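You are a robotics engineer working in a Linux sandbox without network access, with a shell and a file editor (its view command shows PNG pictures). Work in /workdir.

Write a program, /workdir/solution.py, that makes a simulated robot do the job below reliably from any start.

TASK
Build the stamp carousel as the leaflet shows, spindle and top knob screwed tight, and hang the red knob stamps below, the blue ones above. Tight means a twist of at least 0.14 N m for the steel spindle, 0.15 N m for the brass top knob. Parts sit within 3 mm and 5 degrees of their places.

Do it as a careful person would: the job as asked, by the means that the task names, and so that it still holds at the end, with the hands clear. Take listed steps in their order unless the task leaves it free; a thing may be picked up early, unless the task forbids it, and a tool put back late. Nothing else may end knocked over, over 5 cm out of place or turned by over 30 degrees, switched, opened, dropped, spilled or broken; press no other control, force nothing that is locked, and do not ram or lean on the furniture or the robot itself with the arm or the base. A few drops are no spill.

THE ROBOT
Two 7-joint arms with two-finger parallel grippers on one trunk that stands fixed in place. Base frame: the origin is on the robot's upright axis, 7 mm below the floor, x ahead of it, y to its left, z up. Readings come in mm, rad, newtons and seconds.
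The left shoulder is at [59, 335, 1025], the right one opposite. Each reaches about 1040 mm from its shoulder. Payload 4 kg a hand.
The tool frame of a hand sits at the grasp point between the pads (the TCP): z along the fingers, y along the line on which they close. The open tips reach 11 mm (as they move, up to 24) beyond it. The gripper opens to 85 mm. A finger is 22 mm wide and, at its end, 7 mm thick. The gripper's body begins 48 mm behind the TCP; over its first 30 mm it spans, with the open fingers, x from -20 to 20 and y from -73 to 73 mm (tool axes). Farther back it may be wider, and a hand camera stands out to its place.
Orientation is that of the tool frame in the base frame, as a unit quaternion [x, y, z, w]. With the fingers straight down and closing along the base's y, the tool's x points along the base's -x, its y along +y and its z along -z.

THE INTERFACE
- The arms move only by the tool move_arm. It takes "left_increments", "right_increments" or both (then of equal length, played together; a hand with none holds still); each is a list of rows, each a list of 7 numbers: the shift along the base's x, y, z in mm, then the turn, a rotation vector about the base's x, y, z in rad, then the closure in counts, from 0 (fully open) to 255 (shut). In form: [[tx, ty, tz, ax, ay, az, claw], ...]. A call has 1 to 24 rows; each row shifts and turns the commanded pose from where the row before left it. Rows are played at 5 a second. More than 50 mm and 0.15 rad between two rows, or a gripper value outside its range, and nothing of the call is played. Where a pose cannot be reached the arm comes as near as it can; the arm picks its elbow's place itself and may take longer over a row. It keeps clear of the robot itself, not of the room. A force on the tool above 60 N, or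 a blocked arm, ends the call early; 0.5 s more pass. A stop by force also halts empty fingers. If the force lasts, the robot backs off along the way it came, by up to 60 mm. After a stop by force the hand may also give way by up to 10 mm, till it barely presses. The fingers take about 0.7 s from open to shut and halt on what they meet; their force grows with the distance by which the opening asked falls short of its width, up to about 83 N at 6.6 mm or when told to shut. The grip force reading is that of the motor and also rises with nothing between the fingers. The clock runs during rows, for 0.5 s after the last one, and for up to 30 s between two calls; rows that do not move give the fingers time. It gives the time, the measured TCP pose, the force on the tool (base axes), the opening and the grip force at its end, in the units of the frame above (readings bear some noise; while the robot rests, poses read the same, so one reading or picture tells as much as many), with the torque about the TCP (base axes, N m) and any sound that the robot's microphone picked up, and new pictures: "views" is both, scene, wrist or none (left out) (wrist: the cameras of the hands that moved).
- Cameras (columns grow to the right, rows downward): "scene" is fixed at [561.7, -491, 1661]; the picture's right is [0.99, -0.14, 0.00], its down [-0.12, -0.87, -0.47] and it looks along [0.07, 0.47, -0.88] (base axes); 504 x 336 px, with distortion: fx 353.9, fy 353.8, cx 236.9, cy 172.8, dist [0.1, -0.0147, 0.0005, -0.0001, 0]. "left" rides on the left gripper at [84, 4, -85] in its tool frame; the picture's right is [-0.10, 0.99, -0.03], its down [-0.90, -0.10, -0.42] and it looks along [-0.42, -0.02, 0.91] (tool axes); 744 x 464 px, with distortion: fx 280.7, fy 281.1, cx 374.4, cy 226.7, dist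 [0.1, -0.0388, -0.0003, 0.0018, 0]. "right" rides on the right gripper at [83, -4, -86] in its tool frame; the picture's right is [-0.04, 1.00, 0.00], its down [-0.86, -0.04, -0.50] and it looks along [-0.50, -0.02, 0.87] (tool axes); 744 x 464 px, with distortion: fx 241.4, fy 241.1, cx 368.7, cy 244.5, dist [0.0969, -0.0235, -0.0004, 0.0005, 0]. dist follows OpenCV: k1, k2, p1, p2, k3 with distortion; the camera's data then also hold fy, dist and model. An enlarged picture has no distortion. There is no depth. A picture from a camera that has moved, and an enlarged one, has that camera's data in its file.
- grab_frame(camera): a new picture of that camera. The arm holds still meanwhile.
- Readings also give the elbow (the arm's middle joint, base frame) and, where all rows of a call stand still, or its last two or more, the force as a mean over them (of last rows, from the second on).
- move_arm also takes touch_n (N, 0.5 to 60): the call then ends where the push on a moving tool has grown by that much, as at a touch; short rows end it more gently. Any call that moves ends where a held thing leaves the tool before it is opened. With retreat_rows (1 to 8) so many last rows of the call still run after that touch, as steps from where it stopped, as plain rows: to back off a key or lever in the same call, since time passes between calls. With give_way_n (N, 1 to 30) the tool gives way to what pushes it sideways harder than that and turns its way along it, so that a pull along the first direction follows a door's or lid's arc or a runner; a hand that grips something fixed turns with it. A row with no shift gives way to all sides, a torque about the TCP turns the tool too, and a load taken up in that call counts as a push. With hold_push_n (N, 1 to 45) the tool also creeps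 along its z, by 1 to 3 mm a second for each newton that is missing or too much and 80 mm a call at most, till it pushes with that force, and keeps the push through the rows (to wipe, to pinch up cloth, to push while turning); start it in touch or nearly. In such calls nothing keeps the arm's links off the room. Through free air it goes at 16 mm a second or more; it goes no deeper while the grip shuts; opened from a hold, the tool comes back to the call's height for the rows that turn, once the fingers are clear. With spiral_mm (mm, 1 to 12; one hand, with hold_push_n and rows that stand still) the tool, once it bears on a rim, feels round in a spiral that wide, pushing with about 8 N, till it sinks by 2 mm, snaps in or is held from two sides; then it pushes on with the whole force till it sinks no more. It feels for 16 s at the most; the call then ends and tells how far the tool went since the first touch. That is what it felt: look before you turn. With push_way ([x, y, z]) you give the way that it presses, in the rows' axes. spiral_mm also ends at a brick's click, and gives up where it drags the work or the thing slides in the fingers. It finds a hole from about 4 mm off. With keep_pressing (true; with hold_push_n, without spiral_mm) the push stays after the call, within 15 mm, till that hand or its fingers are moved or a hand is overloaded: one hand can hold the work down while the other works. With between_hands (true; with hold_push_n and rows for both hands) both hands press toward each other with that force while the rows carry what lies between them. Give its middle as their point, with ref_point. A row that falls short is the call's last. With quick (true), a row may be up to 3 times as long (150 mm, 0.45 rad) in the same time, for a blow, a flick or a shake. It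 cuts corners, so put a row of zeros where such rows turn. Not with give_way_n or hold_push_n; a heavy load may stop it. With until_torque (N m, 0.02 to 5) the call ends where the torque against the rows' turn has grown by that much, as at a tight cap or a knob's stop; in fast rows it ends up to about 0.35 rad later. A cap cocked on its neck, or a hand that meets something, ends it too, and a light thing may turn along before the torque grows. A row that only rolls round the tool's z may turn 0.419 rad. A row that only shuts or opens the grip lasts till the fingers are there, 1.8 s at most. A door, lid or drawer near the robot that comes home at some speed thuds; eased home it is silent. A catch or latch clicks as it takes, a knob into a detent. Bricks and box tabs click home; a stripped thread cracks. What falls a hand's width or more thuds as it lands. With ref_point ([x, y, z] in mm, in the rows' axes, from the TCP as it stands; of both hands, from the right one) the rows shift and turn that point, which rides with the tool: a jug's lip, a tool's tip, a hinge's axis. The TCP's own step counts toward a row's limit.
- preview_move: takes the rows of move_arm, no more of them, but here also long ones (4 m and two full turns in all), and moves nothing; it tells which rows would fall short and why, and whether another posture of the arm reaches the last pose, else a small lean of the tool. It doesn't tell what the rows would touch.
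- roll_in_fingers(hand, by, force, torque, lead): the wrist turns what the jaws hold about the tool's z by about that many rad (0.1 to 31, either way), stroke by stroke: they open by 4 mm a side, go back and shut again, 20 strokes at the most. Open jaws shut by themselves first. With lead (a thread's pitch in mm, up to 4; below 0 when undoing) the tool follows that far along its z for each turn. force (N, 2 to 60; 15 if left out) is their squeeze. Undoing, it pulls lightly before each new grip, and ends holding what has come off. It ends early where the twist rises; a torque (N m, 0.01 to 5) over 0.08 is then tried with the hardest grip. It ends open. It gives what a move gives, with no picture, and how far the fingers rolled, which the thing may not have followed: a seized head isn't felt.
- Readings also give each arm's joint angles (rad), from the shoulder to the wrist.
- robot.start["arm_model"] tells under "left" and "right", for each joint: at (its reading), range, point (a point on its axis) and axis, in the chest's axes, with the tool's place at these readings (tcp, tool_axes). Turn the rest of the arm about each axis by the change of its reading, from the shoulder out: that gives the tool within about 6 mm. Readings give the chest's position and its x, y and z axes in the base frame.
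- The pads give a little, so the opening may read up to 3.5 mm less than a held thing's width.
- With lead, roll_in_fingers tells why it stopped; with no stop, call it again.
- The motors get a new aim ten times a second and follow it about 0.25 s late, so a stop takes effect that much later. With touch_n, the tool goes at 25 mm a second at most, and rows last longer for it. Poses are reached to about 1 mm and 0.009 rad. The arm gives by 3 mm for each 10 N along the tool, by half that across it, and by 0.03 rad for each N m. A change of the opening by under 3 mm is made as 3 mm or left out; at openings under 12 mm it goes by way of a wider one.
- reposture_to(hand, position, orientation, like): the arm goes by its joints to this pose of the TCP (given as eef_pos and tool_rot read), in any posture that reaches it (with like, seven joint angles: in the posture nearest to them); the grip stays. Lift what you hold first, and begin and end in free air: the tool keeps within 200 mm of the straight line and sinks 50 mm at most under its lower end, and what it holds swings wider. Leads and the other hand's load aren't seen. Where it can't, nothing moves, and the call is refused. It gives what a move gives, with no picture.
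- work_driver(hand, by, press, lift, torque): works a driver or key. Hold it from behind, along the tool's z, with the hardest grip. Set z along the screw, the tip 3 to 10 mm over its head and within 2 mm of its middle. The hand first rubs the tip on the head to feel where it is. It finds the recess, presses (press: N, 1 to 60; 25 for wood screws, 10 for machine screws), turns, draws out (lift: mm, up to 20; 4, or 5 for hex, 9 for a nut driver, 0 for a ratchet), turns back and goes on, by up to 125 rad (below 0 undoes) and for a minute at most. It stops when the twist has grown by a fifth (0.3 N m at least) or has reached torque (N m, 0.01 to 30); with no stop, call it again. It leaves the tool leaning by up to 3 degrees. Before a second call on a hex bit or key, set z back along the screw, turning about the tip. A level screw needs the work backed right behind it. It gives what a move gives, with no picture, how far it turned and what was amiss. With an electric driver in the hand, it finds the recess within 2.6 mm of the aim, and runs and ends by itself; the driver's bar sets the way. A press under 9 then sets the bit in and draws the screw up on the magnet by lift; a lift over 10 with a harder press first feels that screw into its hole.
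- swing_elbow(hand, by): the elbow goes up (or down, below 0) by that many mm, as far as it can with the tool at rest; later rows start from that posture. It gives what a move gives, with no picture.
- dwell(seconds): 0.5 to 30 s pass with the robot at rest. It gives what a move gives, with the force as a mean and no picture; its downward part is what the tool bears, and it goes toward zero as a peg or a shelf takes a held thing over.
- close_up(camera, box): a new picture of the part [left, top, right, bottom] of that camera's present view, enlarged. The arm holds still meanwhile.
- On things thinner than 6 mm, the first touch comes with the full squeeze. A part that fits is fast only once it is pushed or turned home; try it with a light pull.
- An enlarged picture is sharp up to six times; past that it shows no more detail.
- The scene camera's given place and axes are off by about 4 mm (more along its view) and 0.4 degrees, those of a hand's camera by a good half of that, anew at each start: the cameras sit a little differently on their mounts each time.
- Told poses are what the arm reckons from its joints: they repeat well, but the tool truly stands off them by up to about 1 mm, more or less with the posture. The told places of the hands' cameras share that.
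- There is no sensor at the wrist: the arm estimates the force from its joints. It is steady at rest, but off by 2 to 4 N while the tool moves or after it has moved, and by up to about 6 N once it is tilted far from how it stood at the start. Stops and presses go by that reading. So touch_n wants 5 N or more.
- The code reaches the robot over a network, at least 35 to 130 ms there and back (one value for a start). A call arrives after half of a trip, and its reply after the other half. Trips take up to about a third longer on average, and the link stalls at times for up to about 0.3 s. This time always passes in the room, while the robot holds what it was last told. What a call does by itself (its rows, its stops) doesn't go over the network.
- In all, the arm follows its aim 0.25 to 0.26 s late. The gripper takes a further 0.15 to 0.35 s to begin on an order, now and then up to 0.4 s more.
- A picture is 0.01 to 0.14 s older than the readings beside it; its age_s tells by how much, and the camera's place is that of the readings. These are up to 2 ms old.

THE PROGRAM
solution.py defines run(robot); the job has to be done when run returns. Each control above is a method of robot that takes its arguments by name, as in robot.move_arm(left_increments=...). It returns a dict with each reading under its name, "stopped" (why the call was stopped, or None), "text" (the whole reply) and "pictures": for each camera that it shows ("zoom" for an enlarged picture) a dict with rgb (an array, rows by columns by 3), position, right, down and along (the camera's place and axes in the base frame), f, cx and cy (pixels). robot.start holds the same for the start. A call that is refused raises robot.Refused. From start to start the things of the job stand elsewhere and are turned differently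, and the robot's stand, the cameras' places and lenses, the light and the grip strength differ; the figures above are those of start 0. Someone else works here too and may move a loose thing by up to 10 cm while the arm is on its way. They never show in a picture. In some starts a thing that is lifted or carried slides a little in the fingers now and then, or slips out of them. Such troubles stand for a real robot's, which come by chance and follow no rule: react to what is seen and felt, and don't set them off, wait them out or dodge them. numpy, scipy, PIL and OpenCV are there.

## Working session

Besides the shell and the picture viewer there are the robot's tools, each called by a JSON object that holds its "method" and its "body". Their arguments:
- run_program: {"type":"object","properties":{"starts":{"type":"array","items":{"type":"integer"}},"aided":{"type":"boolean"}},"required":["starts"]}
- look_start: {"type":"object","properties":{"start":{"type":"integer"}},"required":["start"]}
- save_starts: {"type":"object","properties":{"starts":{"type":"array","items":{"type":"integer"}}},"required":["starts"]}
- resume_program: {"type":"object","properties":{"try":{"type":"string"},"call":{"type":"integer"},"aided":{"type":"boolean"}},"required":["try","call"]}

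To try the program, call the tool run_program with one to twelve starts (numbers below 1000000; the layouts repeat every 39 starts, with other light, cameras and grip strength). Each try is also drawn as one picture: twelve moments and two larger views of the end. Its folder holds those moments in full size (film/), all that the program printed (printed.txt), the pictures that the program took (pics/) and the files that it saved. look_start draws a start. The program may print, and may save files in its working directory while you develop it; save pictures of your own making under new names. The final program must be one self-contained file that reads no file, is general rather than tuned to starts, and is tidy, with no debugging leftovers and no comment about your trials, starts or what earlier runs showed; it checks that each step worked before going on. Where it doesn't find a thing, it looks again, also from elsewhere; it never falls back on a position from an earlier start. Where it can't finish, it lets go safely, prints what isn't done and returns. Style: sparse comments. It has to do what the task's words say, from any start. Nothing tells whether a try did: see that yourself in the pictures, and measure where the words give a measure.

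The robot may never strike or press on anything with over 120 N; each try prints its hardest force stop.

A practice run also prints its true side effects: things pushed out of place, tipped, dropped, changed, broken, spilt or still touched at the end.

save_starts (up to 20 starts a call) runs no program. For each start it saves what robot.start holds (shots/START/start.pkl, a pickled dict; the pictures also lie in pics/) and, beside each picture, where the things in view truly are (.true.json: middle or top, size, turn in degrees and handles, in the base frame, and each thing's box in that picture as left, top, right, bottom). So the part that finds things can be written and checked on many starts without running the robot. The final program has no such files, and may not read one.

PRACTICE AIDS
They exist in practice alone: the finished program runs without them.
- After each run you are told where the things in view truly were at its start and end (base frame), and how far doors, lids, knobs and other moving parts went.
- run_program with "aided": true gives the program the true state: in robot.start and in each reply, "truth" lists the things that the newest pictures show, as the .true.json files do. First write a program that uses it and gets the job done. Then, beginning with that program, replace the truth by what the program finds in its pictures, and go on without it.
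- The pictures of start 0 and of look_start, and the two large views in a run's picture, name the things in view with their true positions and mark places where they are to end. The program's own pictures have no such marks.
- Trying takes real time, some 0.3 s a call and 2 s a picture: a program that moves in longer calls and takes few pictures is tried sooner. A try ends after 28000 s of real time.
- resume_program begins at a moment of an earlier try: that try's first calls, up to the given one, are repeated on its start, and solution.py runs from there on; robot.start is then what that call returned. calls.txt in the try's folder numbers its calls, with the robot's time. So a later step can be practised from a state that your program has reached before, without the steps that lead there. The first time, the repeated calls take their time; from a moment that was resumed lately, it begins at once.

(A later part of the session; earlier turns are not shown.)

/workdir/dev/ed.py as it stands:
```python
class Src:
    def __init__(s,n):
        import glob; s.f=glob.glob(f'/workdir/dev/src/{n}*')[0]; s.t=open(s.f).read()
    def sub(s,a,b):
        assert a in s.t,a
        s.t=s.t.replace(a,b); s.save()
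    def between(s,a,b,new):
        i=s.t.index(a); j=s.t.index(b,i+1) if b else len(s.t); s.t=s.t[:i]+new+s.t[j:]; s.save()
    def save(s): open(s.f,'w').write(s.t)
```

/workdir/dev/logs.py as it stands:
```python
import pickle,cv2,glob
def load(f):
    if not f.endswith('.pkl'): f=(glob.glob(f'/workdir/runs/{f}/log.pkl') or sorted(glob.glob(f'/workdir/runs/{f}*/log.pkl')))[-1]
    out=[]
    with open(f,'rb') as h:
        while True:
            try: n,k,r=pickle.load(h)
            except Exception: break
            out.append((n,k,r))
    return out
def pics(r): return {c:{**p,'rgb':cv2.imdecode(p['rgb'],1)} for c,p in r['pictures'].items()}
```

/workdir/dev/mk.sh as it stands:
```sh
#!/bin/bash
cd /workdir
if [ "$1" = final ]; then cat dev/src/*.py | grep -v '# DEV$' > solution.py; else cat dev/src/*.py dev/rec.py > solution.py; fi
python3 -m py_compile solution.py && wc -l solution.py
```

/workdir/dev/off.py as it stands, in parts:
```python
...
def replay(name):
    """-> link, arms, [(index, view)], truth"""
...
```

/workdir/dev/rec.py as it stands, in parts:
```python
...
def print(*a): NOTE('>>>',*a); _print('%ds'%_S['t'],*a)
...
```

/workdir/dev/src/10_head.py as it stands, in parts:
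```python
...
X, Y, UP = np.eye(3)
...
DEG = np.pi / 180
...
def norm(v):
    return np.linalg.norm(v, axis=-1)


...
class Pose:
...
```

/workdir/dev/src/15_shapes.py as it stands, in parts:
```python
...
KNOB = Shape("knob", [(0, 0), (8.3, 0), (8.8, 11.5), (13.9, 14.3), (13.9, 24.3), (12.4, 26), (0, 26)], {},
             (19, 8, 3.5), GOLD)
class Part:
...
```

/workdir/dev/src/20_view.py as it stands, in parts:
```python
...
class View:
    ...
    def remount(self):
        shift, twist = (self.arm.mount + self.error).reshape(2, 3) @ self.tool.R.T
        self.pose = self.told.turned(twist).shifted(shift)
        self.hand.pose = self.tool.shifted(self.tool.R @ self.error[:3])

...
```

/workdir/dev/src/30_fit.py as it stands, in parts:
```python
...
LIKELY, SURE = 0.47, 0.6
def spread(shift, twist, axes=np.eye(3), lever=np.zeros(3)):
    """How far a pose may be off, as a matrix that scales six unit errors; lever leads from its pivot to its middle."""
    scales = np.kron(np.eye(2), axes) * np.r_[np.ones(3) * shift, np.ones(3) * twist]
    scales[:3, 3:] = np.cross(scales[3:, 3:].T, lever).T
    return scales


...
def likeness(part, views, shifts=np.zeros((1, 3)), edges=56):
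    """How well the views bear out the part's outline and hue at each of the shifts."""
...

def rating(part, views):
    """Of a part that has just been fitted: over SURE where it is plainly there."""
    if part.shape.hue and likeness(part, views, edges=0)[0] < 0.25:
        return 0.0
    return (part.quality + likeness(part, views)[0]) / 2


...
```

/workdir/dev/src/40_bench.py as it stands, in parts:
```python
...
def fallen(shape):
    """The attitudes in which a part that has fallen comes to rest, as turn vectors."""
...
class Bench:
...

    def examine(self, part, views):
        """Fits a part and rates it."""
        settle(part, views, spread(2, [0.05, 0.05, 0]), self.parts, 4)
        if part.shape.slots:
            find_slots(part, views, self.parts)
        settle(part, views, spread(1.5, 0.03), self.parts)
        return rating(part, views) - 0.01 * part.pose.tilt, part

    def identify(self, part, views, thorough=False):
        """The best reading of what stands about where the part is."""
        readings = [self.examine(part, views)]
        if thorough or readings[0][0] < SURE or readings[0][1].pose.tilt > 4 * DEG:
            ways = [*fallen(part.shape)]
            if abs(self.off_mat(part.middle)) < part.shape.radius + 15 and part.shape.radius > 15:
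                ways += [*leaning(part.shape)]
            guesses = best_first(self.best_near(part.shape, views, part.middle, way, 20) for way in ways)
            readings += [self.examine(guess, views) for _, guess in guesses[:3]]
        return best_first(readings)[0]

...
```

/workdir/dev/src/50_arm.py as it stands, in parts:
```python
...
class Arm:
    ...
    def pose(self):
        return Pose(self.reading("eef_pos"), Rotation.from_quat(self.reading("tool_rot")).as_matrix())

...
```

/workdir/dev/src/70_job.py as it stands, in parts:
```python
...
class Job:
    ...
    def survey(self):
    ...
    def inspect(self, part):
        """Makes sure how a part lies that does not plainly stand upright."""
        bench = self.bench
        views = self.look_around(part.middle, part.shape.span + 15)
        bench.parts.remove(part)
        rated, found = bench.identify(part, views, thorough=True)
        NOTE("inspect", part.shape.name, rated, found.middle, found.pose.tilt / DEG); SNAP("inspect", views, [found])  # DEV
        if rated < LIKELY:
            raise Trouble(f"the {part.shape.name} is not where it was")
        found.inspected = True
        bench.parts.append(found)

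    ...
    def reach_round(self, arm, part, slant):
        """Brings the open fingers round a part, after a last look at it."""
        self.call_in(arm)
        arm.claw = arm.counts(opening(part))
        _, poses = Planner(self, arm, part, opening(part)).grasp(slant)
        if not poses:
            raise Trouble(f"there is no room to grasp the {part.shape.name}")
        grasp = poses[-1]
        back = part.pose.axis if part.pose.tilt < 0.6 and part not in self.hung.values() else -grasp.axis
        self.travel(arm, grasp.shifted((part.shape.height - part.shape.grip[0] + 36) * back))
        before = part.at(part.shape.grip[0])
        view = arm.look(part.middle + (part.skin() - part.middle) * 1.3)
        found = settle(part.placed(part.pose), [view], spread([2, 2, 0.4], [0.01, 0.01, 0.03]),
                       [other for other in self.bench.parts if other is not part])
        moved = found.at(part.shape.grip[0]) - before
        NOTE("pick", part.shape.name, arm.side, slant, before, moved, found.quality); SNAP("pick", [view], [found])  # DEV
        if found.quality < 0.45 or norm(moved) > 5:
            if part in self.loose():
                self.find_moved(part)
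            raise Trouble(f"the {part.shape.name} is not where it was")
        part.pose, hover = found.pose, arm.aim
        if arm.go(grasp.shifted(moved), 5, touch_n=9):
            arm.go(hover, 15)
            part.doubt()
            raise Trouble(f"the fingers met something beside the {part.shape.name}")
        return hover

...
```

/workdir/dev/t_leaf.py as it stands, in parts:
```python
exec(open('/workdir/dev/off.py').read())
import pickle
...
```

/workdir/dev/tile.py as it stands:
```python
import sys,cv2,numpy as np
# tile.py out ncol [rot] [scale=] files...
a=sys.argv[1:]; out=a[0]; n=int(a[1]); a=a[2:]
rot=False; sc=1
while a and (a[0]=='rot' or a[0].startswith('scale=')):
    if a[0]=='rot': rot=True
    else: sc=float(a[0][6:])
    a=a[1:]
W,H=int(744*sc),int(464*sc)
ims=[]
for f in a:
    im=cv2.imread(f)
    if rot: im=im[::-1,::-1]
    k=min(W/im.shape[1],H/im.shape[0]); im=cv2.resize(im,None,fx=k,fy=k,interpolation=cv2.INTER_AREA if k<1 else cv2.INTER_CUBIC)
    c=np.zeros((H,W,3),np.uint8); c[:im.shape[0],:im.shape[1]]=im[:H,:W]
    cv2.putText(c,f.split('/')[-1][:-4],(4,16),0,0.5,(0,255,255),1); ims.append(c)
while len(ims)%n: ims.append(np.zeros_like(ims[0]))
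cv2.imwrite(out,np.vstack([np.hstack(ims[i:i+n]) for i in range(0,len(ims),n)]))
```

```bash
cd /workdir && grep -v "cand\|hung\|roll\|wring" runs/032_start131/notes.txt | cut -c1-200 | sed -n 1,62p; grep -n -B14 -A14 "black tube did not" runs/032_start131/notes.txt | cut -c1-200
```

```text
32 53s survey 0.939 [414.3 -65.5 756.1] [423.0 -80.8 756.5] ([1.3 -2.0 -0.2] [2.1 -2.7 -1.1]) (knob)
32 53s fetch spindle 9.56e-05 0.0008 0.0293
37 91s pick spindle right 0 [516.4 25.3 907.6] [-0.3 -0.3 -0.1] 0.625
44 100s   watch [1.5 1.8 1.9] [0.6 -1.0 -2.1] (0.59) ()
44 100s   sight 0.581 [-2.1 -0.6 0.7] 0.233
47 102s   watch [-0.1 -0.0 1.1] [-0.3 -2.1 -1.7] (0.61) ()
47 102s   sight 0.6 [1.5 -0.5 0.7] 0.313
49 108s      ! move_arm stopped in row 13 (right hand): the force on the tool changed by as mu
50 109s   lowered 3.4 [-1.8 -0.8 0.3]
54 111s   watch [0.2 0.1 1.1] [0.2 -3.0 -1.5] (0.63 0.6) ()
54 111s   confirm spindle [0.2 -0.1 5.9] 0.649
79 324s   watch [0.7 -1.0 1.6] [0.5 -3.8 -1.3] (0.62 0.65) ()
79 324s   confirm spindle [0.1 -0.2 -0.3] 0.585
79 324s fetch brass tube 0.203 3.1 3.3
82 330s pick brass tube right 0.46 [434.2 -208.7 799.6] [-0.2 0.4 -0.0] 0.48
89 339s   watch [-3.0 0.6 0.9] [0.5 -5.5 -1.4] (0.74 0.64) ()
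89 339s   sight 0.585 [-6.2 -0.6 3.4] 3.5
92 340s   watch [0.5 -0.3 0.6] [3.5 -4.8 -0.3] (0.73 0.63) ()
92 340s   sight 0.594 [0.1 -0.3 0.6] 0.656
94 346s      ! move_arm stopped in row 15 (right hand): the force on the tool changed by as mu
96 348s      ! move_arm stopped in row 3 (right hand): the force on the tool changed by as muc
96 348s   lowered 152.4 [-1.4 -0.5 2.1]
98 348s   watch [-0.1 0.1 1.1] [3.3 -5.5 -0.5] (0.72 0.67) ()
98 348s   sight 0.619 [1.9 1.3 1.4] 3.5
99 350s >>> Setback: the brass tube did not go on.
103 352s   watch [0.3 0.3 0.8] [0.9 -1.2 -0.5] (0.36 0.51) ()
103 352s   sight 0.633 [2.6 -0.1 -3.6] 0.75
106 354s   watch [0.3 -0.3 0.1] [0.3 -0.9 -0.5] (0.34 0.52) ()
106 354s   sight 0.616 [0.8 -0.1 -1.2] 0.958
111 369s      ! move_arm stopped in row 4 (right hand): the force on the tool changed by as muc
112 370s   lowered 8.1 [-1.7 2.0 1.7]
116 373s   watch [0.1 -0.1 -3.7] [-0.3 -0.4 -0.1] (0.33 0.53 0.62) ()
116 373s   confirm brass tube [-0.3 -0.0 4.5] 0.669
116 373s fetch large wheel 0.167 2.7 3.1
121 384s pick large wheel left 0.46 [550.6 255.5 771.6] [0.3 -1.1 1.1] 0.828
126 394s      ! move_arm stopped in row 13 (left hand): the held thing left the tool; the comma
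126 394s      ! heard thud
130 396s   watch [0.1 1.3 -0.4] [2.7 2.7 0.5] (0.56 0.68 0.5 0.78) (-18.8)
130 396s   confirm large wheel [-0.3 -0.1 2.4] 0.138
130 396s >>> Setback: the large wheel is not on the carousel.
155 446s again [0.0 0.0 0.0] ()
165 483s inspect large wheel 0.786 [482.3 69.7 775.4] 7.2
165 483s fetch large wheel 1.2 3.7 4.9
171 498s pick large wheel right 0.46 [482.2 70.4 781.0] [-0.5 -0.5 0.6] 0.858
178 507s   watch [0.0 0.0 0.0] [2.2 -4.4 -1.7] (0.74 0.55 0.57) ()
178 507s   sight 0.589 [-1.1 -0.3 2.5] 0.0648
181 509s   watch [0.0 0.0 0.0] [2.1 -4.5 -1.6] (0.74 0.59 0.57) ()
181 509s   sight 0.576 [-0.2 0.2 0.5] 0.0256
183 516s      ! move_arm stopped in row 17 (right hand): the force on the tool changed by as mu
186 523s      ! move_arm stopped in row 7 (right hand): the force on the tool changed by as muc
187 524s   lowered 0.814 [0.5 3.1 -0.5]
191 527s   watch [1.1 -0.8 0.1] [2.3 -4.4 -1.3] (0.65 0.58 0.42 0.58) (-18.0)
191 527s   confirm large wheel [0.4 0.4 -0.1] 0.572
191 527s fetch red stamp 0.000233 0.225 0.225
194 537s pick red stamp right 0 [445.5 -432.0 797.2] [-1.0 1.3 0.2] 0.695
201 548s   watch [-1.8 -0.2 -4.3] [0.7 -4.9 -0.1] (0.52 0.54 0.44 0.75) (-18.2)
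201 548s   sight 0.737 [0.6 -1.5 -0.9] 1.4
205 552s   watch [0.4 -0.2 -0.4] [1.8 -1.7 -3.1] (0.54 0.47 0.43 0.73) (-18.3)
205 552s   sight 0.736 [0.3 0.2 0.1] 0.436
209 557s   watch [0.2 0.2 0.1] [1.4 -1.7 -3.2] (0.51 0.48 0.43 0.73) (-18.2)
209 557s   sight 0.677 [0.1 -0.1 -0.2] 0.513
209 557s   slid 2 0.15 [-3.0 1.5 -0.5]
165-381 814s put down black tube [504.0 108.0 756.1] 0.767
166-383 818s      ! move_arm stopped in row 10 (right hand): the force on the tool changed by as mu
167-398 839s inspect black tube 0.684 [504.2 108.8 785.2] 0.14
168-398 839s fetch black tube 5.1e-06 1.4 1.7
169-401 843s pick black tube left 0 [504.2 108.8 807.8] [-0.0 0.0 -0.0] 0.772
170-408 852s   watch [-0.3 -0.4 0.4] [1.0 -0.7 -1.2] (0.47 0.63 0.11 0.73) (-18.3)
171-408 852s   sight 0.729 [0.6 1.5 -0.3] 1.4
172-411 856s   watch [-0.3 -0.1 -0.0] [1.3 -0.9 -0.6] (0.48 0.62 0.1 0.73) (-18.3)
173-411 856s   sight 0.747 [-0.4 0.2 -0.0] 0.363
174-413 863s      ! move_arm stopped in row 20 (left hand): the force on the tool changed by as muc
175-415 865s      ! move_arm stopped in row 3 (left hand): the force on the tool changed by as much
176-415 865s   lowered 79.0 [0.7 -0.1 0.1]
177-417 865s   watch [0.2 0.1 0.2] [1.3 -1.2 -0.4] (0.44 0.62 0.09 0.72) (-18.3)
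178-417 865s   sight 0.771 [0.6 -0.4 -0.2] 0.203
179:418 869s >>> Setback: the black tube did not go on.
180-422 871s   watch [0.1 -0.0 -0.3] [1.3 -0.9 -0.5] (0.47 0.63 0.11 0.72) (-18.3)
181-422 871s   sight 0.727 [-0.7 -0.1 0.3] 0.577
182-425 874s   watch [-0.2 -0.4 0.1] [1.2 -1.0 -0.6] (0.48 0.59 0.09 0.73) (-18.3)
183-425 874s   sight 0.76 [-0.1 -0.1 0.0] 0.321
184-428 877s   watch [0.2 0.1 0.0] [1.3 -1.1 -0.5] (0.47 0.61 0.09 0.73) (-18.3)
185-428 877s   sight 0.759 [0.4 0.1 0.2] 0.112
186-432 891s      ! move_arm stopped in row 9 (left hand): the force on the tool changed by as much
187-433 892s   lowered -0.0905 [1.2 -0.3 -0.8]
188-437 894s   watch [-0.2 0.0 0.2] [1.2 -1.1 -0.7] (0.49 0.63 0.08 0.71 0.76) (-18.3)
189-437 894s   confirm black tube [0.2 -0.0 -0.3] 0.834
190-437 894s fetch small wheel 5.77e-06 0.000517 0.769
191-440 901s pick small wheel left -0.2 [304.9 261.0 771.9] [0.3 -1.0 0.0] 0.739
192-447 913s   watch [0.1 0.3 0.2] [1.6 -0.9 -1.1] (0.48 0.53 0.06 0.66 0.67) (-18.3)
193-447 913s   sight 0.67 [0.3 -0.0 -0.3] 0.281
```

View /workdir/runs/031_start131/film.png

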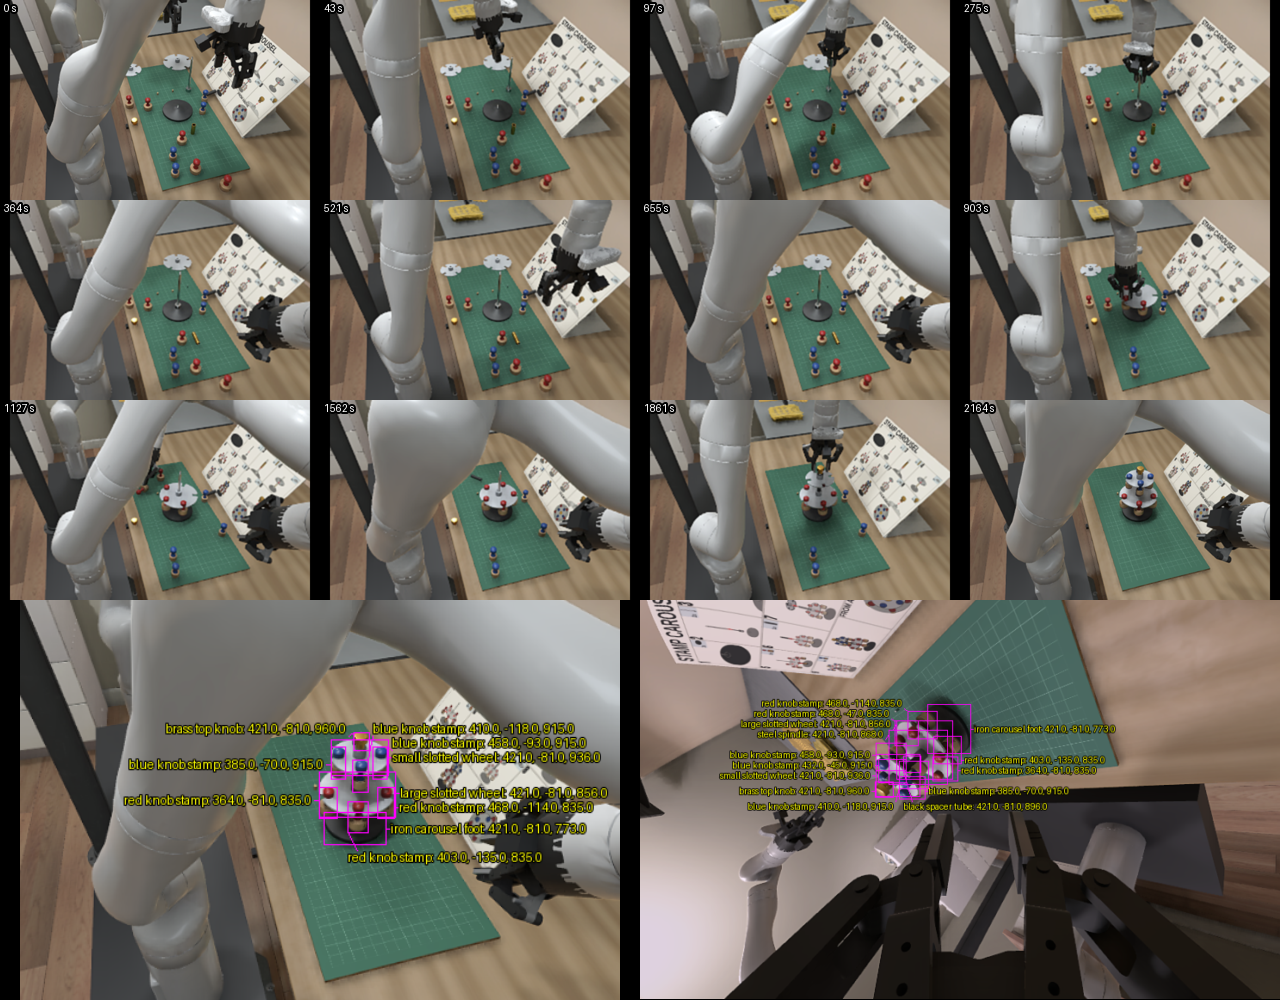

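```bash
cd /workdir && ls runs/031_start131/pics/*.png | sed 's/.*\///; s/.png//' | sed -n 18,150p | tr '\n' ' '
```

```text
046_zoom 053_zoom 054_zoom 057_zoom 058_zoom 065_zoom 066_zoom 094_zoom 095_zoom 098_zoom 1000_zoom 1003_zoom 1004_zoom 1008_zoom 1009_zoom 1012_zoom 1018_zoom 1019_zoom 1022_zoom 1023_zoom 1026_zoom 1027_zoom 1031_zoom 1032_zoom 1035_zoom 1043_zoom 1044_zoom 1047_zoom 1048_zoom 1051_zoom 1052_zoom 1056_zoom 1057_zoom 1060_zoom 1066_zoom 1067_zoom 1070_zoom 1071_zoom 1074_zoom 1075_zoom 1079_zoom 107_zoom 1080_zoom 1083_zoom 1084_zoom 108_zoom 112_left 114_left 117_left 119_left 121_left 124_right 126_right 129_right 131_right 133_right 140_zoom 143_zoom 146_zoom 150_zoom 154_zoom 157_zoom 160_zoom 163_zoom 166_zoom 169_zoom 174_zoom 177_zoom 180_zoom 183_zoom 187_left 190_left 192_left 194_left 196_left 199_right 201_right 203_right 205_right 208_right 213_zoom 216_zoom 219_zoom 223_zoom 226_zoom 229_zoom 232_zoom 236_zoom 239_zoom 242_zoom 246_zoom 249_zoom 252_zoom 255_zoom 258_zoom 262_zoom 265_zoom 272_left 274_left 276_left 278_left 280_left 284_right 286_right 288_right 290_right 292_right 297_zoom 303_zoom 311_zoom 314_zoom 317_zoom 320_zoom 327_zoom 328_zoom 330_zoom 331_zoom 333_zoom 334_zoom 336_zoom 337_zoom 346_zoom 347_zoom 354_zoom 360_zoom 361_zoom 363_zoom 364_zoom 372_zoom 373_zoom 380_zoom 386_right 387_zoom 
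```

```bash
cd /workdir && P=runs/031_start131/pics; python3 dev/tile.py my/k131.png 4 scale=0.45 $(for i in 140 143 146 150 154 157 160 163 166 169 174 223 246 255 297 303; do echo $P/${i}_zoom.png; done)
```

```text
(no output)
```

View /workdir/my/k131.png

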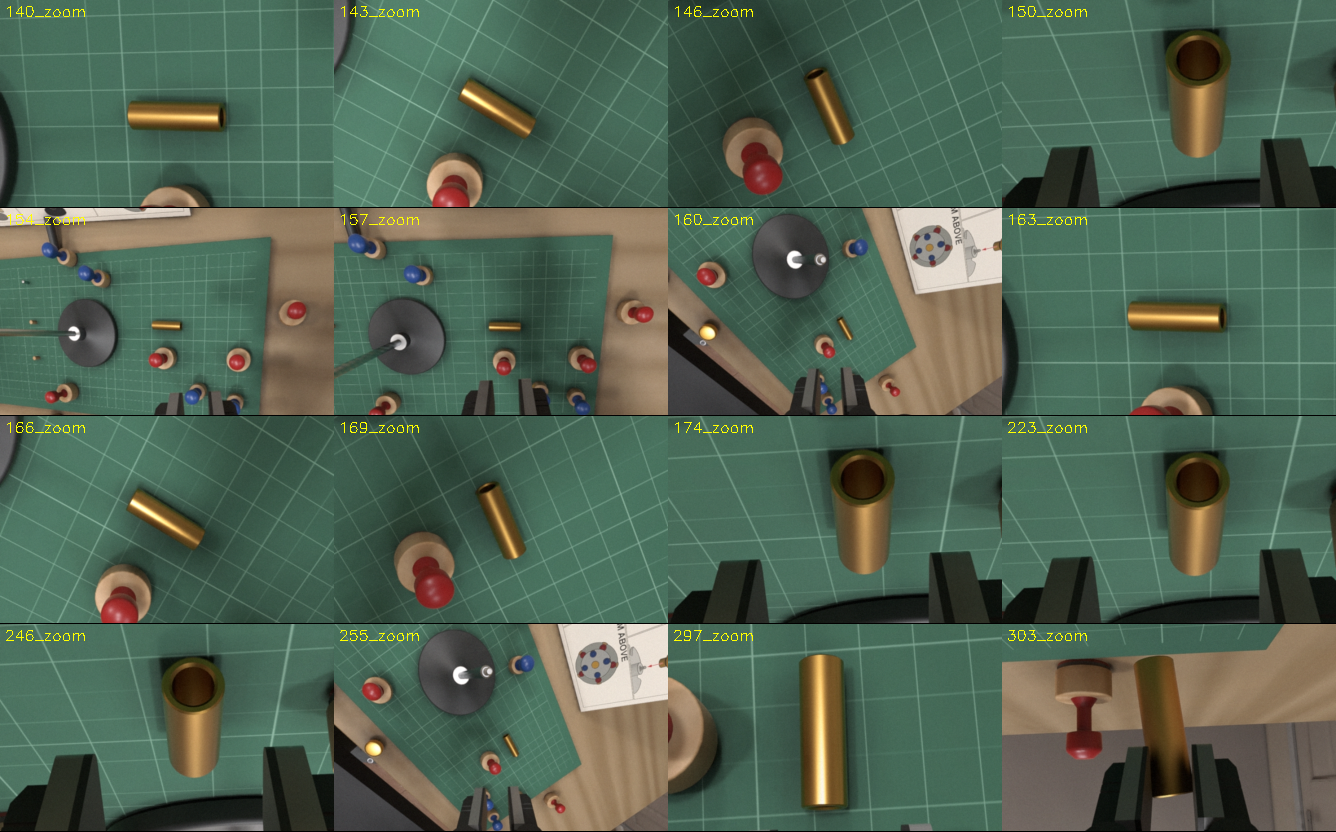

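```bash
cd /workdir && python3 - <<'E'
import glob,re,numpy as np
for f in sorted(glob.glob('runs/0[123]*/notes.txt')):
    if int(f[5:8])<15: continue
    L=open(f).read().split('\n')
    for i,l in enumerate(L):
        m=re.match(r'\d+ \d+s pick (.*) (left|right) (\S+) \[(.*?)\] \[(.*?)\] (\S+)',l)
        if m:
            sl=float(m[3]); mv=np.array(m[5].split(),float); q=float(m[6])
            if abs(sl)>0.61 or q<0.52 or np.linalg.norm(mv)>3.5: print(f[5:-10],l)
E
```

```text
018_start11 69 321s pick brass tube left 0.46 [373.5 -53.6 790.6] [-0.4 -0.4 -0.0] 0.503
018_start11 154 458s pick red stamp left 0 [346.0 76.3 796.6] [4.7 0.3 0.0] 0.158
018_start36 477 1214s pick blue stamp right 0.838 [528.6 -253.3 769.1] [0.6 -1.3 -0.5] 0.814
018_start5 436 1076s pick blue stamp left 0.982 [585.5 -191.9 757.5] [-2.0 -1.0 -0.4] 0.817
018_start5 530 1243s pick red stamp left 1.1 [606.9 220.3 763.1] [0.5 -0.3 -0.0] 0.822
018_start5 595 1363s pick red stamp left 0.4 [561.6 111.6 846.5] [0.0 0.0 0.0] 0
018_start5 598 1368s pick red stamp left 0.4 [561.6 111.6 846.5] [0.0 0.0 0.0] 0
018_start7 65 291s pick brass tube left 0.46 [462.7 244.2 786.9] [2.0 3.4 0.0] 0.367
018_start7 77 307s pick brass tube left 0.46 [463.1 243.4 785.6] [-0.1 -0.2 -0.0] 0.481
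019_start15 68 300s pick brass tube right 0.46 [389.5 -224.6 788.8] [-0.6 0.8 -0.0] 0.5
019_start18 65 304s pick brass tube left 0.46 [454.9 157.1 789.8] [-0.9 -0.9 -0.0] 0.477
019_start18 88 338s pick large wheel left 0.46 [511.2 286.4 762.0] [4.8 -1.3 0.1] 0.0349
019_start22 222 595s pick red stamp right 0 [588.5 47.0 794.3] [4.0 1.2 -0.0] 0.122
019_start36 428 1098s pick blue stamp right 1.9 [679.5 -174.2 761.0] [-0.0 0.1 0.2] 0.732
019_start36 451 1134s pick blue stamp right 0.985 [399.0 -166.8 768.2] [-1.2 0.9 0.1] 0.815
020_start26 302 666s pick knob right 0 [459.9 75.1 762.6] [1.0 -0.3 0.1] 0.508
020_start27 65 292s pick brass tube left 0.46 [512.4 219.7 793.5] [-0.4 -0.8 -0.0] 0.458
020_start27 263 595s pick small wheel left -0.2 [383.6 247.7 765.4] [3.9 2.4 0.0] 0.0894
020_start29 65 292s pick brass tube left 0.46 [406.3 74.6 799.3] [-0.2 -0.9 -0.0] 0.47
020_start31 226 514s pick red stamp right 0 [425.1 -268.0 805.1] [-4.4 0.8 0.1] 0.088
020_start37 263 576s pick small wheel left 0 [455.0 274.0 764.7] [-5.6 0.1 0.1] 0.0458
020_start38 428 1146s pick blue stamp right 0.83 [415.7 -362.7 750.5] [-0.2 -2.0 -0.3] 0.797
021_start117 293 633s pick knob left 0 [509.4 40.6 770.5] [6.2 0.1 0.1] 0.427
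021_start118 78 308s pick brass tube left 0.46 [358.0 268.1 798.1] [-0.1 0.2 -0.0] 0.481
021_start122 65 281s pick brass tube left 0.46 [550.9 241.1 789.2] [0.5 -0.7 -0.0] 0.511
021_start122 246 552s pick black tube left 0 [467.5 -32.8 798.0] [0.6 -0.9 0.0] 0.497
021_start124 77 295s pick brass tube left 0.46 [462.6 244.2 786.9] [0.7 3.6 0.0] 0.388
021_start125 197 516s pick red stamp right 0 [355.4 -130.3 806.4] [-5.0 -0.1 0.0] 0.0857
021_start127 77 351s pick brass tube right 0.46 [387.2 -231.8 780.4] [0.0 -0.5 -0.0] 0.509
027_start121 154 560s pick spindle left 0 [353.2 -81.7 921.9] [-1.6 3.7 -0.1] 0.647
028_start120 107 360s pick brass tube left 0.46 [384.6 194.8 786.0] [-1.9 -0.9 -0.0] 0.478
028_start121 234 575s pick red stamp right 0 [438.4 -243.3 791.3] [0.6 3.0 -0.1] 0.107
028_start26 332 696s pick knob right 0 [460.3 75.3 762.8] [0.6 0.1 -0.1] 0.514
028_start36 442 1044s pick blue stamp right 1.9 [679.5 -174.3 760.9] [-0.2 -0.1 0.2] 0.721
028_start36 487 1151s pick blue stamp right 1.6 [551.7 -172.8 768.0] [-0.5 -0.2 0.2] 0.739
028_start36 510 1185s pick blue stamp right 0.827 [441.6 -173.3 768.0] [0.0 0.0 0.0] 0
028_start36 534 1227s pick blue stamp left -0.977 [441.7 -173.3 768.3] [-0.8 -0.6 0.4] 0.755
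029_start119 151 1066s pick red stamp right 2.3 [516.4 -39.1 759.2] [-0.9 0.5 -0.0] 0.708
029_start119 174 1099s pick red stamp right 0.772 [462.1 -131.4 765.7] [-1.2 1.9 -0.5] 0.658
030_start119 71 883s pick red stamp left 1.1 [455.3 -53.6 764.4] [-1.6 1.0 -0.1] 0.814
032_start129 370 861s pick blue stamp right 0.982 [493.8 -357.1 760.2] [0.0 -1.3 -0.3] 0.801
032_start131 82 330s pick brass tube right 0.46 [434.2 -208.7 799.6] [-0.2 0.4 -0.0] 0.48
032_start131 347 758s pick black tube right 1.6 [616.9 -26.8 766.7] [-0.1 0.2 -0.1] 0.766
032_start131 375 803s pick black tube right 0.918 [512.1 101.1 763.3] [0.0 -0.7 0.1] 0.658
032_start134 360 707s pick knob right -1.9 [315.7 -186.3 744.3] [1.0 -0.3 0.0] 0.782
032_start134 384 744s pick knob right 1.0 [387.5 -223.0 752.1] [-0.1 -0.7 -0.2] 0.784
```

```bash
cd /workdir && grep -n -B22 -A12 "knob is not where" runs/032_start134/notes.txt | grep -v "hung" | cut -c1-160;  grep -n -B8 -A12 "cannot be placed" runs/032_start134/notes.txt | grep -v "hung" | cut -c1-160
```

```text
145-324 647s fetch small wheel 1.9e-07 2.37e-05 0.49
146-327 654s pick small wheel left -0.2 [327.4 249.2 755.6] [0.3 -0.8 -0.3] 0.793
147-334 666s   watch [0.7 0.0 0.3] [0.5 0.1 -0.7] (0.57 0.59 0.26 0.73 0.78) (-53.8)
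148-334 666s   sight 0.728 [-0.2 -0.1 0.9] 0.648
149-337 669s   watch [-0.3 0.2 0.2] [-0.1 0.6 -1.0] (0.56 0.56 0.28 0.74 0.8) (-53.8)
150-337 669s   sight 0.721 [-0.0 0.1 0.0] 0.301
151-341 680s   lowered -1.4 [0.2 0.6 3.1]
152-345 684s   watch [0.2 -0.2 0.0] [0.3 0.6 -0.8] (0.57 0.53 0.29 0.72 0.72 0.72) (-53.8 -91.4)
153-345 684s   confirm small wheel [0.1 0.0 -1.0] 0.732
154-357 702s inspect knob 0.652 [321.5 -185.5 744.9] 96.0
155-357 702s fetch knob 1000.0 2.08e-05 8.0
156-357 702s move over knob 12.1 -1.9
157-360 707s pick knob right -1.9 [315.7 -186.3 744.3] [1.0 -0.3 0.0] 0.782
158-366 717s put down knob [377.6 -205.0 751.9] 0.635
159-368 722s      ! move_arm stopped in row 11 (right hand): the force on the tool changed by as mu
160-381 737s inspect knob 0.645 [384.8 -217.8 752.6] 94.8
161-381 737s fetch knob 1000.0 2.08e-05 8.0
162-381 737s move over knob 1.8 1.0
163-384 744s pick knob right 1.0 [387.5 -223.0 752.1] [-0.1 -0.7 -0.2] 0.784
164-391 757s put down knob [448.0 -192.0 738.4] 0.741
165-393 761s      ! move_arm stopped in row 11 (right hand): the force on the tool changed by as mu
166-406 777s inspect knob 0.413 [447.7 -190.6 751.9] 93.2
167:406 777s >>> Setback: the knob is not where it was.
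168-432 824s   watch [-0.3 2.7 0.4] [0.2 0.3 -2.3] (0.59 0.52 0.28 0.68 0.82 0.78) (-53.7 -91.4)
174-432 824s       cand knob 0.598 0.62 [447.0 -191.9 750.4] 1.3
175-432 824s again [0.0 0.0 0.0] ()
176-432 824s fetch knob 0.206 0.198 0.404
177-435 840s pick knob right 0 [447.2 -192.0 756.3] [-0.1 0.2 0.2] 0.664
178-442 849s   watch [-0.6 -3.2 -0.6] [-0.1 -0.1 0.7] (0.6 0.42 0.28 0.7 0.77 0.67) (-53.8 -91.5)
179-442 849s   sight 0.681 [0.8 0.1 -1.4] 0.345
88-208 469s   sight 0.695 [-0.8 -0.3 -0.3] 0.545
89-208 469s   slid 2 0.49 [0.9 -0.2 0.5]
90-213 475s   watch [-0.1 -0.0 0.2] [1.4 -0.2 -0.4] (0.57 0.65 0.17 0.72) (-53.8)
94-213 475s fetch red stamp 1.02e-05 0.569 6.1
95-216 484s pick red stamp right 0.4 [700.1 -257.0 786.2] [0.4 -0.1 0.0] 0.845
96:219 490s >>> Setback: the red stamp cannot be placed as it is held.
97-222 493s put down red stamp [644.0 -276.0 738.4] 0.853
98-224 498s      ! move_arm stopped in row 11 (right hand): the force on the tool changed by as mu
99-236 511s inspect red stamp 0.81 [643.8 -275.6 769.3] 0.119
100-236 511s fetch red stamp 0.148 1.1 3.9
101-239 517s pick red stamp right 0 [643.8 -275.6 790.4] [-0.1 0.4 0.2] 0.878
102-247 529s   watch [1.3 -0.6 -0.3] [1.3 -0.4 0.4] (0.6 0.75 0.24 0.76) (-53.8)
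103-247 529s   sight 0.723 [0.1 -0.5 -0.2] 0.485
104-251 533s   watch [0.1 -0.0 -0.0] [0.6 -1.1 -0.6] (0.63 0.76 0.21 0.77) (-53.9)
105-251 533s   sight 0.674 [0.1 0.2 0.1] 0.954
106-255 538s   watch [-0.3 0.1 0.2] [0.6 -1.2 -0.7] (0.64 0.68 0.19 0.75) (-53.8)
107-255 538s   sight 0.678 [0.0 0.6 0.1] 1.2
108-255 538s   slid 1 0.711 [1.8 -0.9 0.7]
```

```bash
cd /workdir && python3 -c "
import cv2; im=cv2.imread('runs/032_start134/s0406_inspect.jpg'); cv2.imwrite('my/i134.png',cv2.resize(im,None,fx=.6,fy=.6,interpolation=cv2.INTER_AREA))"; cat dev/off.py
```

```text
# offline harness
import glob,sys,os,time
sys.path.insert(0,'/workdir/dev')
for _f in sorted(glob.glob('/workdir/dev/src/*.py')): exec(compile(open(_f).read(),_f,'exec'))
from logs import load,pics
np.set_printoptions(precision=2,suppress=True,linewidth=170)
class _R:
    Refused=Exception
def replay(name):
    """-> link, arms, [(index, view)], truth"""
    L=load(name); r=_R(); r.start={**L[0][2],'pictures':pics(L[0][2])}
    link=Link(r); arms={s:Arm(link,s) for s in('left','right')}; views=[]; T={}
    for i,(n,k,rep) in enumerate(L):
        link.now.update(rep)
        for t in rep.get('truth',[]): T[(t['name'],tuple(np.round(np.array(t['centre'])/6)))]=t
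        if n in('grab_frame','close_up') and k['camera']!='scene':
            v=View(list(pics(rep).values())[0],arms[k['camera']]); v.zoom=n=='close_up'; v.i=i; views.append(v)
    out=[]
    for t in T.values():
        if not any(o['name']==t['name'] and norm(np.subtract(o['centre'],t['centre']))<4 for o in out): out.append(t)
    return link,arms,views,out
def draw(view,parts,k=1,others=None,crop=False):
    im=cv2.resize((255*(view.rgb[:,:,::-1]/255.)**.75).astype(np.uint8),None,fx=k,fy=k,interpolation=cv2.INTER_CUBIC); A=[]
    for p in parts:
        if isinstance(p,np.ndarray): P=p; ok=np.ones(len(P),bool)
        else:
            P,N=p.outline(view.pose.p); ok=view.shows(P)
            for o in (others or parts):
                if o is not p and isinstance(o,Part): ok&=~o.hides(P,view.pose.p)
        U=(view.project(P[ok])+.5)*k-.5; A+=list(U)
        for u in U: cv2.circle(im,(int(u[0]*8),int(u[1]*8)),7*k,(255,0,255),-1,cv2.LINE_AA,3)
    if crop and A:
        A=np.array(A); c=((A.min(0)+A.max(0))/2); r=int((A.max(0)-A.min(0)).max()/2+15)
        im=cv2.resize(cv2.getRectSubPix(im,(2*r,2*r),tuple(map(float,c))),(crop,crop),interpolation=cv2.INTER_AREA)
    elif crop: return None
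    return im
def sheet(ims,n,f):
    ims=[i for i in ims if i is not None]
    H=max(i.shape[0] for i in ims);W=max(i.shape[1] for i in ims)
    ims=[cv2.copyMakeBorder(i,0,H-i.shape[0],0,W-i.shape[1],0) for i in ims]
    while len(ims)%n: ims.append(ims[0]*0)
    cv2.imwrite('/workdir/my/'+f,np.vstack([np.hstack(ims[i:i+n]) for i in range(0,len(ims),n)]))
SH={'iron carousel foot':FOOT,'brass spacer tube':BRASS_TUBE,'large slotted wheel':LARGE_WHEEL,'red knob stamp':RED_STAMP,'black spacer tube':BLACK_TUBE,'small slotted wheel':SMALL_WHEEL,'blue knob stamp':BLUE_STAMP,'steel spindle':SPINDLE,'brass top knob':KNOB}
def NOTE(*a): print(*a)
def TRACE(*a): pass
def SNAP(*a): pass
```

View /workdir/my/i134.png

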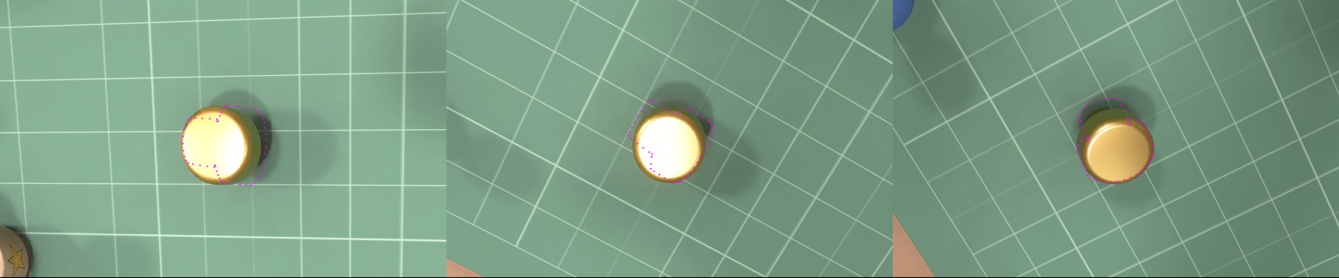

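```bash
cd /workdir && python3 - <<'E'
import sys; sys.path.insert(0,'dev')
from ed import Src
s=Src('30')
s.sub('''def rating(part, views):
    """Of a part that has just been fitted: over SURE where it is plainly there."""
    if part.shape.hue and likeness''','''def rating(part, views, known=False):
    """Of a part that has just been fitted: over SURE where it is plainly there. Glare may hide a known part's hue."""
    if part.shape.hue and not known and likeness''')
s=Src('40')
s.sub("def examine(self, part, views):","def examine(self, part, views, known):")
s.sub("return rating(part, views) - 0.01","return rating(part, views, known) - 0.01")
s.sub("def identify(self, part, views, thorough=False):","def identify(self, part, views, known=False):")
s.sub('''        readings = [self.examine(part, views)]
        if thorough or''','''        readings = [self.examine(part, views, known)]
        if known or''')
s.sub("ways = [*fallen(part.shape)]","ways = [*fallen(part.shape)] + known * [0 * UP]")
s.sub("self.examine(guess, views) for","self.examine(guess, views, known) for")
s=Src('70')
s.sub("thorough=True","known=True")
s.sub("spread([2, 2, 0.4], [0.01, 0.01, 0.03]),","spread([2, 2, 0.4 + part.pose.tilt], [0.01, 0.01, 0.03]),")
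s.sub("if found.quality < 0.45 or norm(moved) > 5:","if found.quality < max(0.3, 0.45 - 0.05 * self.failures) or norm(moved) > 5:")
E
cat > /tmp/b.py <<'E'
exec(open('/workdir/dev/off.py').read())
L=load('032_start134')
class Fake:
    class Refused(Exception): pass
    def __init__(s): s.i=0; s.start={**L[0][2],'pictures':pics(L[0][2])}
    def __getattr__(s,n):
        def f(**k):
            s.i+=1; assert L[s.i][0]==n,(s.i,n,L[s.i][0]); return {**L[s.i][2],'pictures':pics(L[s.i][2])}
        return f
j=Job(Fake()); j.survey(); b=j.bench
link,arms,views,T=replay('032_start134')
for a in j.arms: arms[a.side].mount=a.mount
V=[v for v in views if 396<v.i<=406]
for v in V: v.remount()
b.parts=[b.foot]
for known in (False,True):
  for off in (0,8):
    r,p=b.identify(Part(KNOB,Pose([448+off,-192,738.4]),b.scale),V,known); print(known,off,r,p.middle,p.pose.tilt/DEG,p.quality,likeness(p,V,edges=0))
E
python3 /tmp/b.py
```

```text
survey 0.9785359314002492 [494.99  -5.43 738.42] [550.96  13.51 738.94] [array([-3.43, -0.32,  1.01]), array([ 0.73,  1.77, -0.  ])] []
False 0 0.41344691509154974 [ 447.67 -190.65  751.85] 93.20056402544549 0.3839133884626989 [0.34]
False 8 0.4137847012177574 [ 447.66 -190.65  751.85] 93.16526746175067 0.38418697687067116 [0.34]
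True 0 0.6635512758266153 [ 446.98 -192.09  751.62] 0.3369226348450324 0.7524204466312637 [0.23]
True 8 0.6636290694952858 [ 446.99 -192.09  751.62] 0.2897701875714044 0.7523569498893997 [0.23]
```

```bash
cd /workdir && dev/mk.sh
```

```text
1918 solution.py
```

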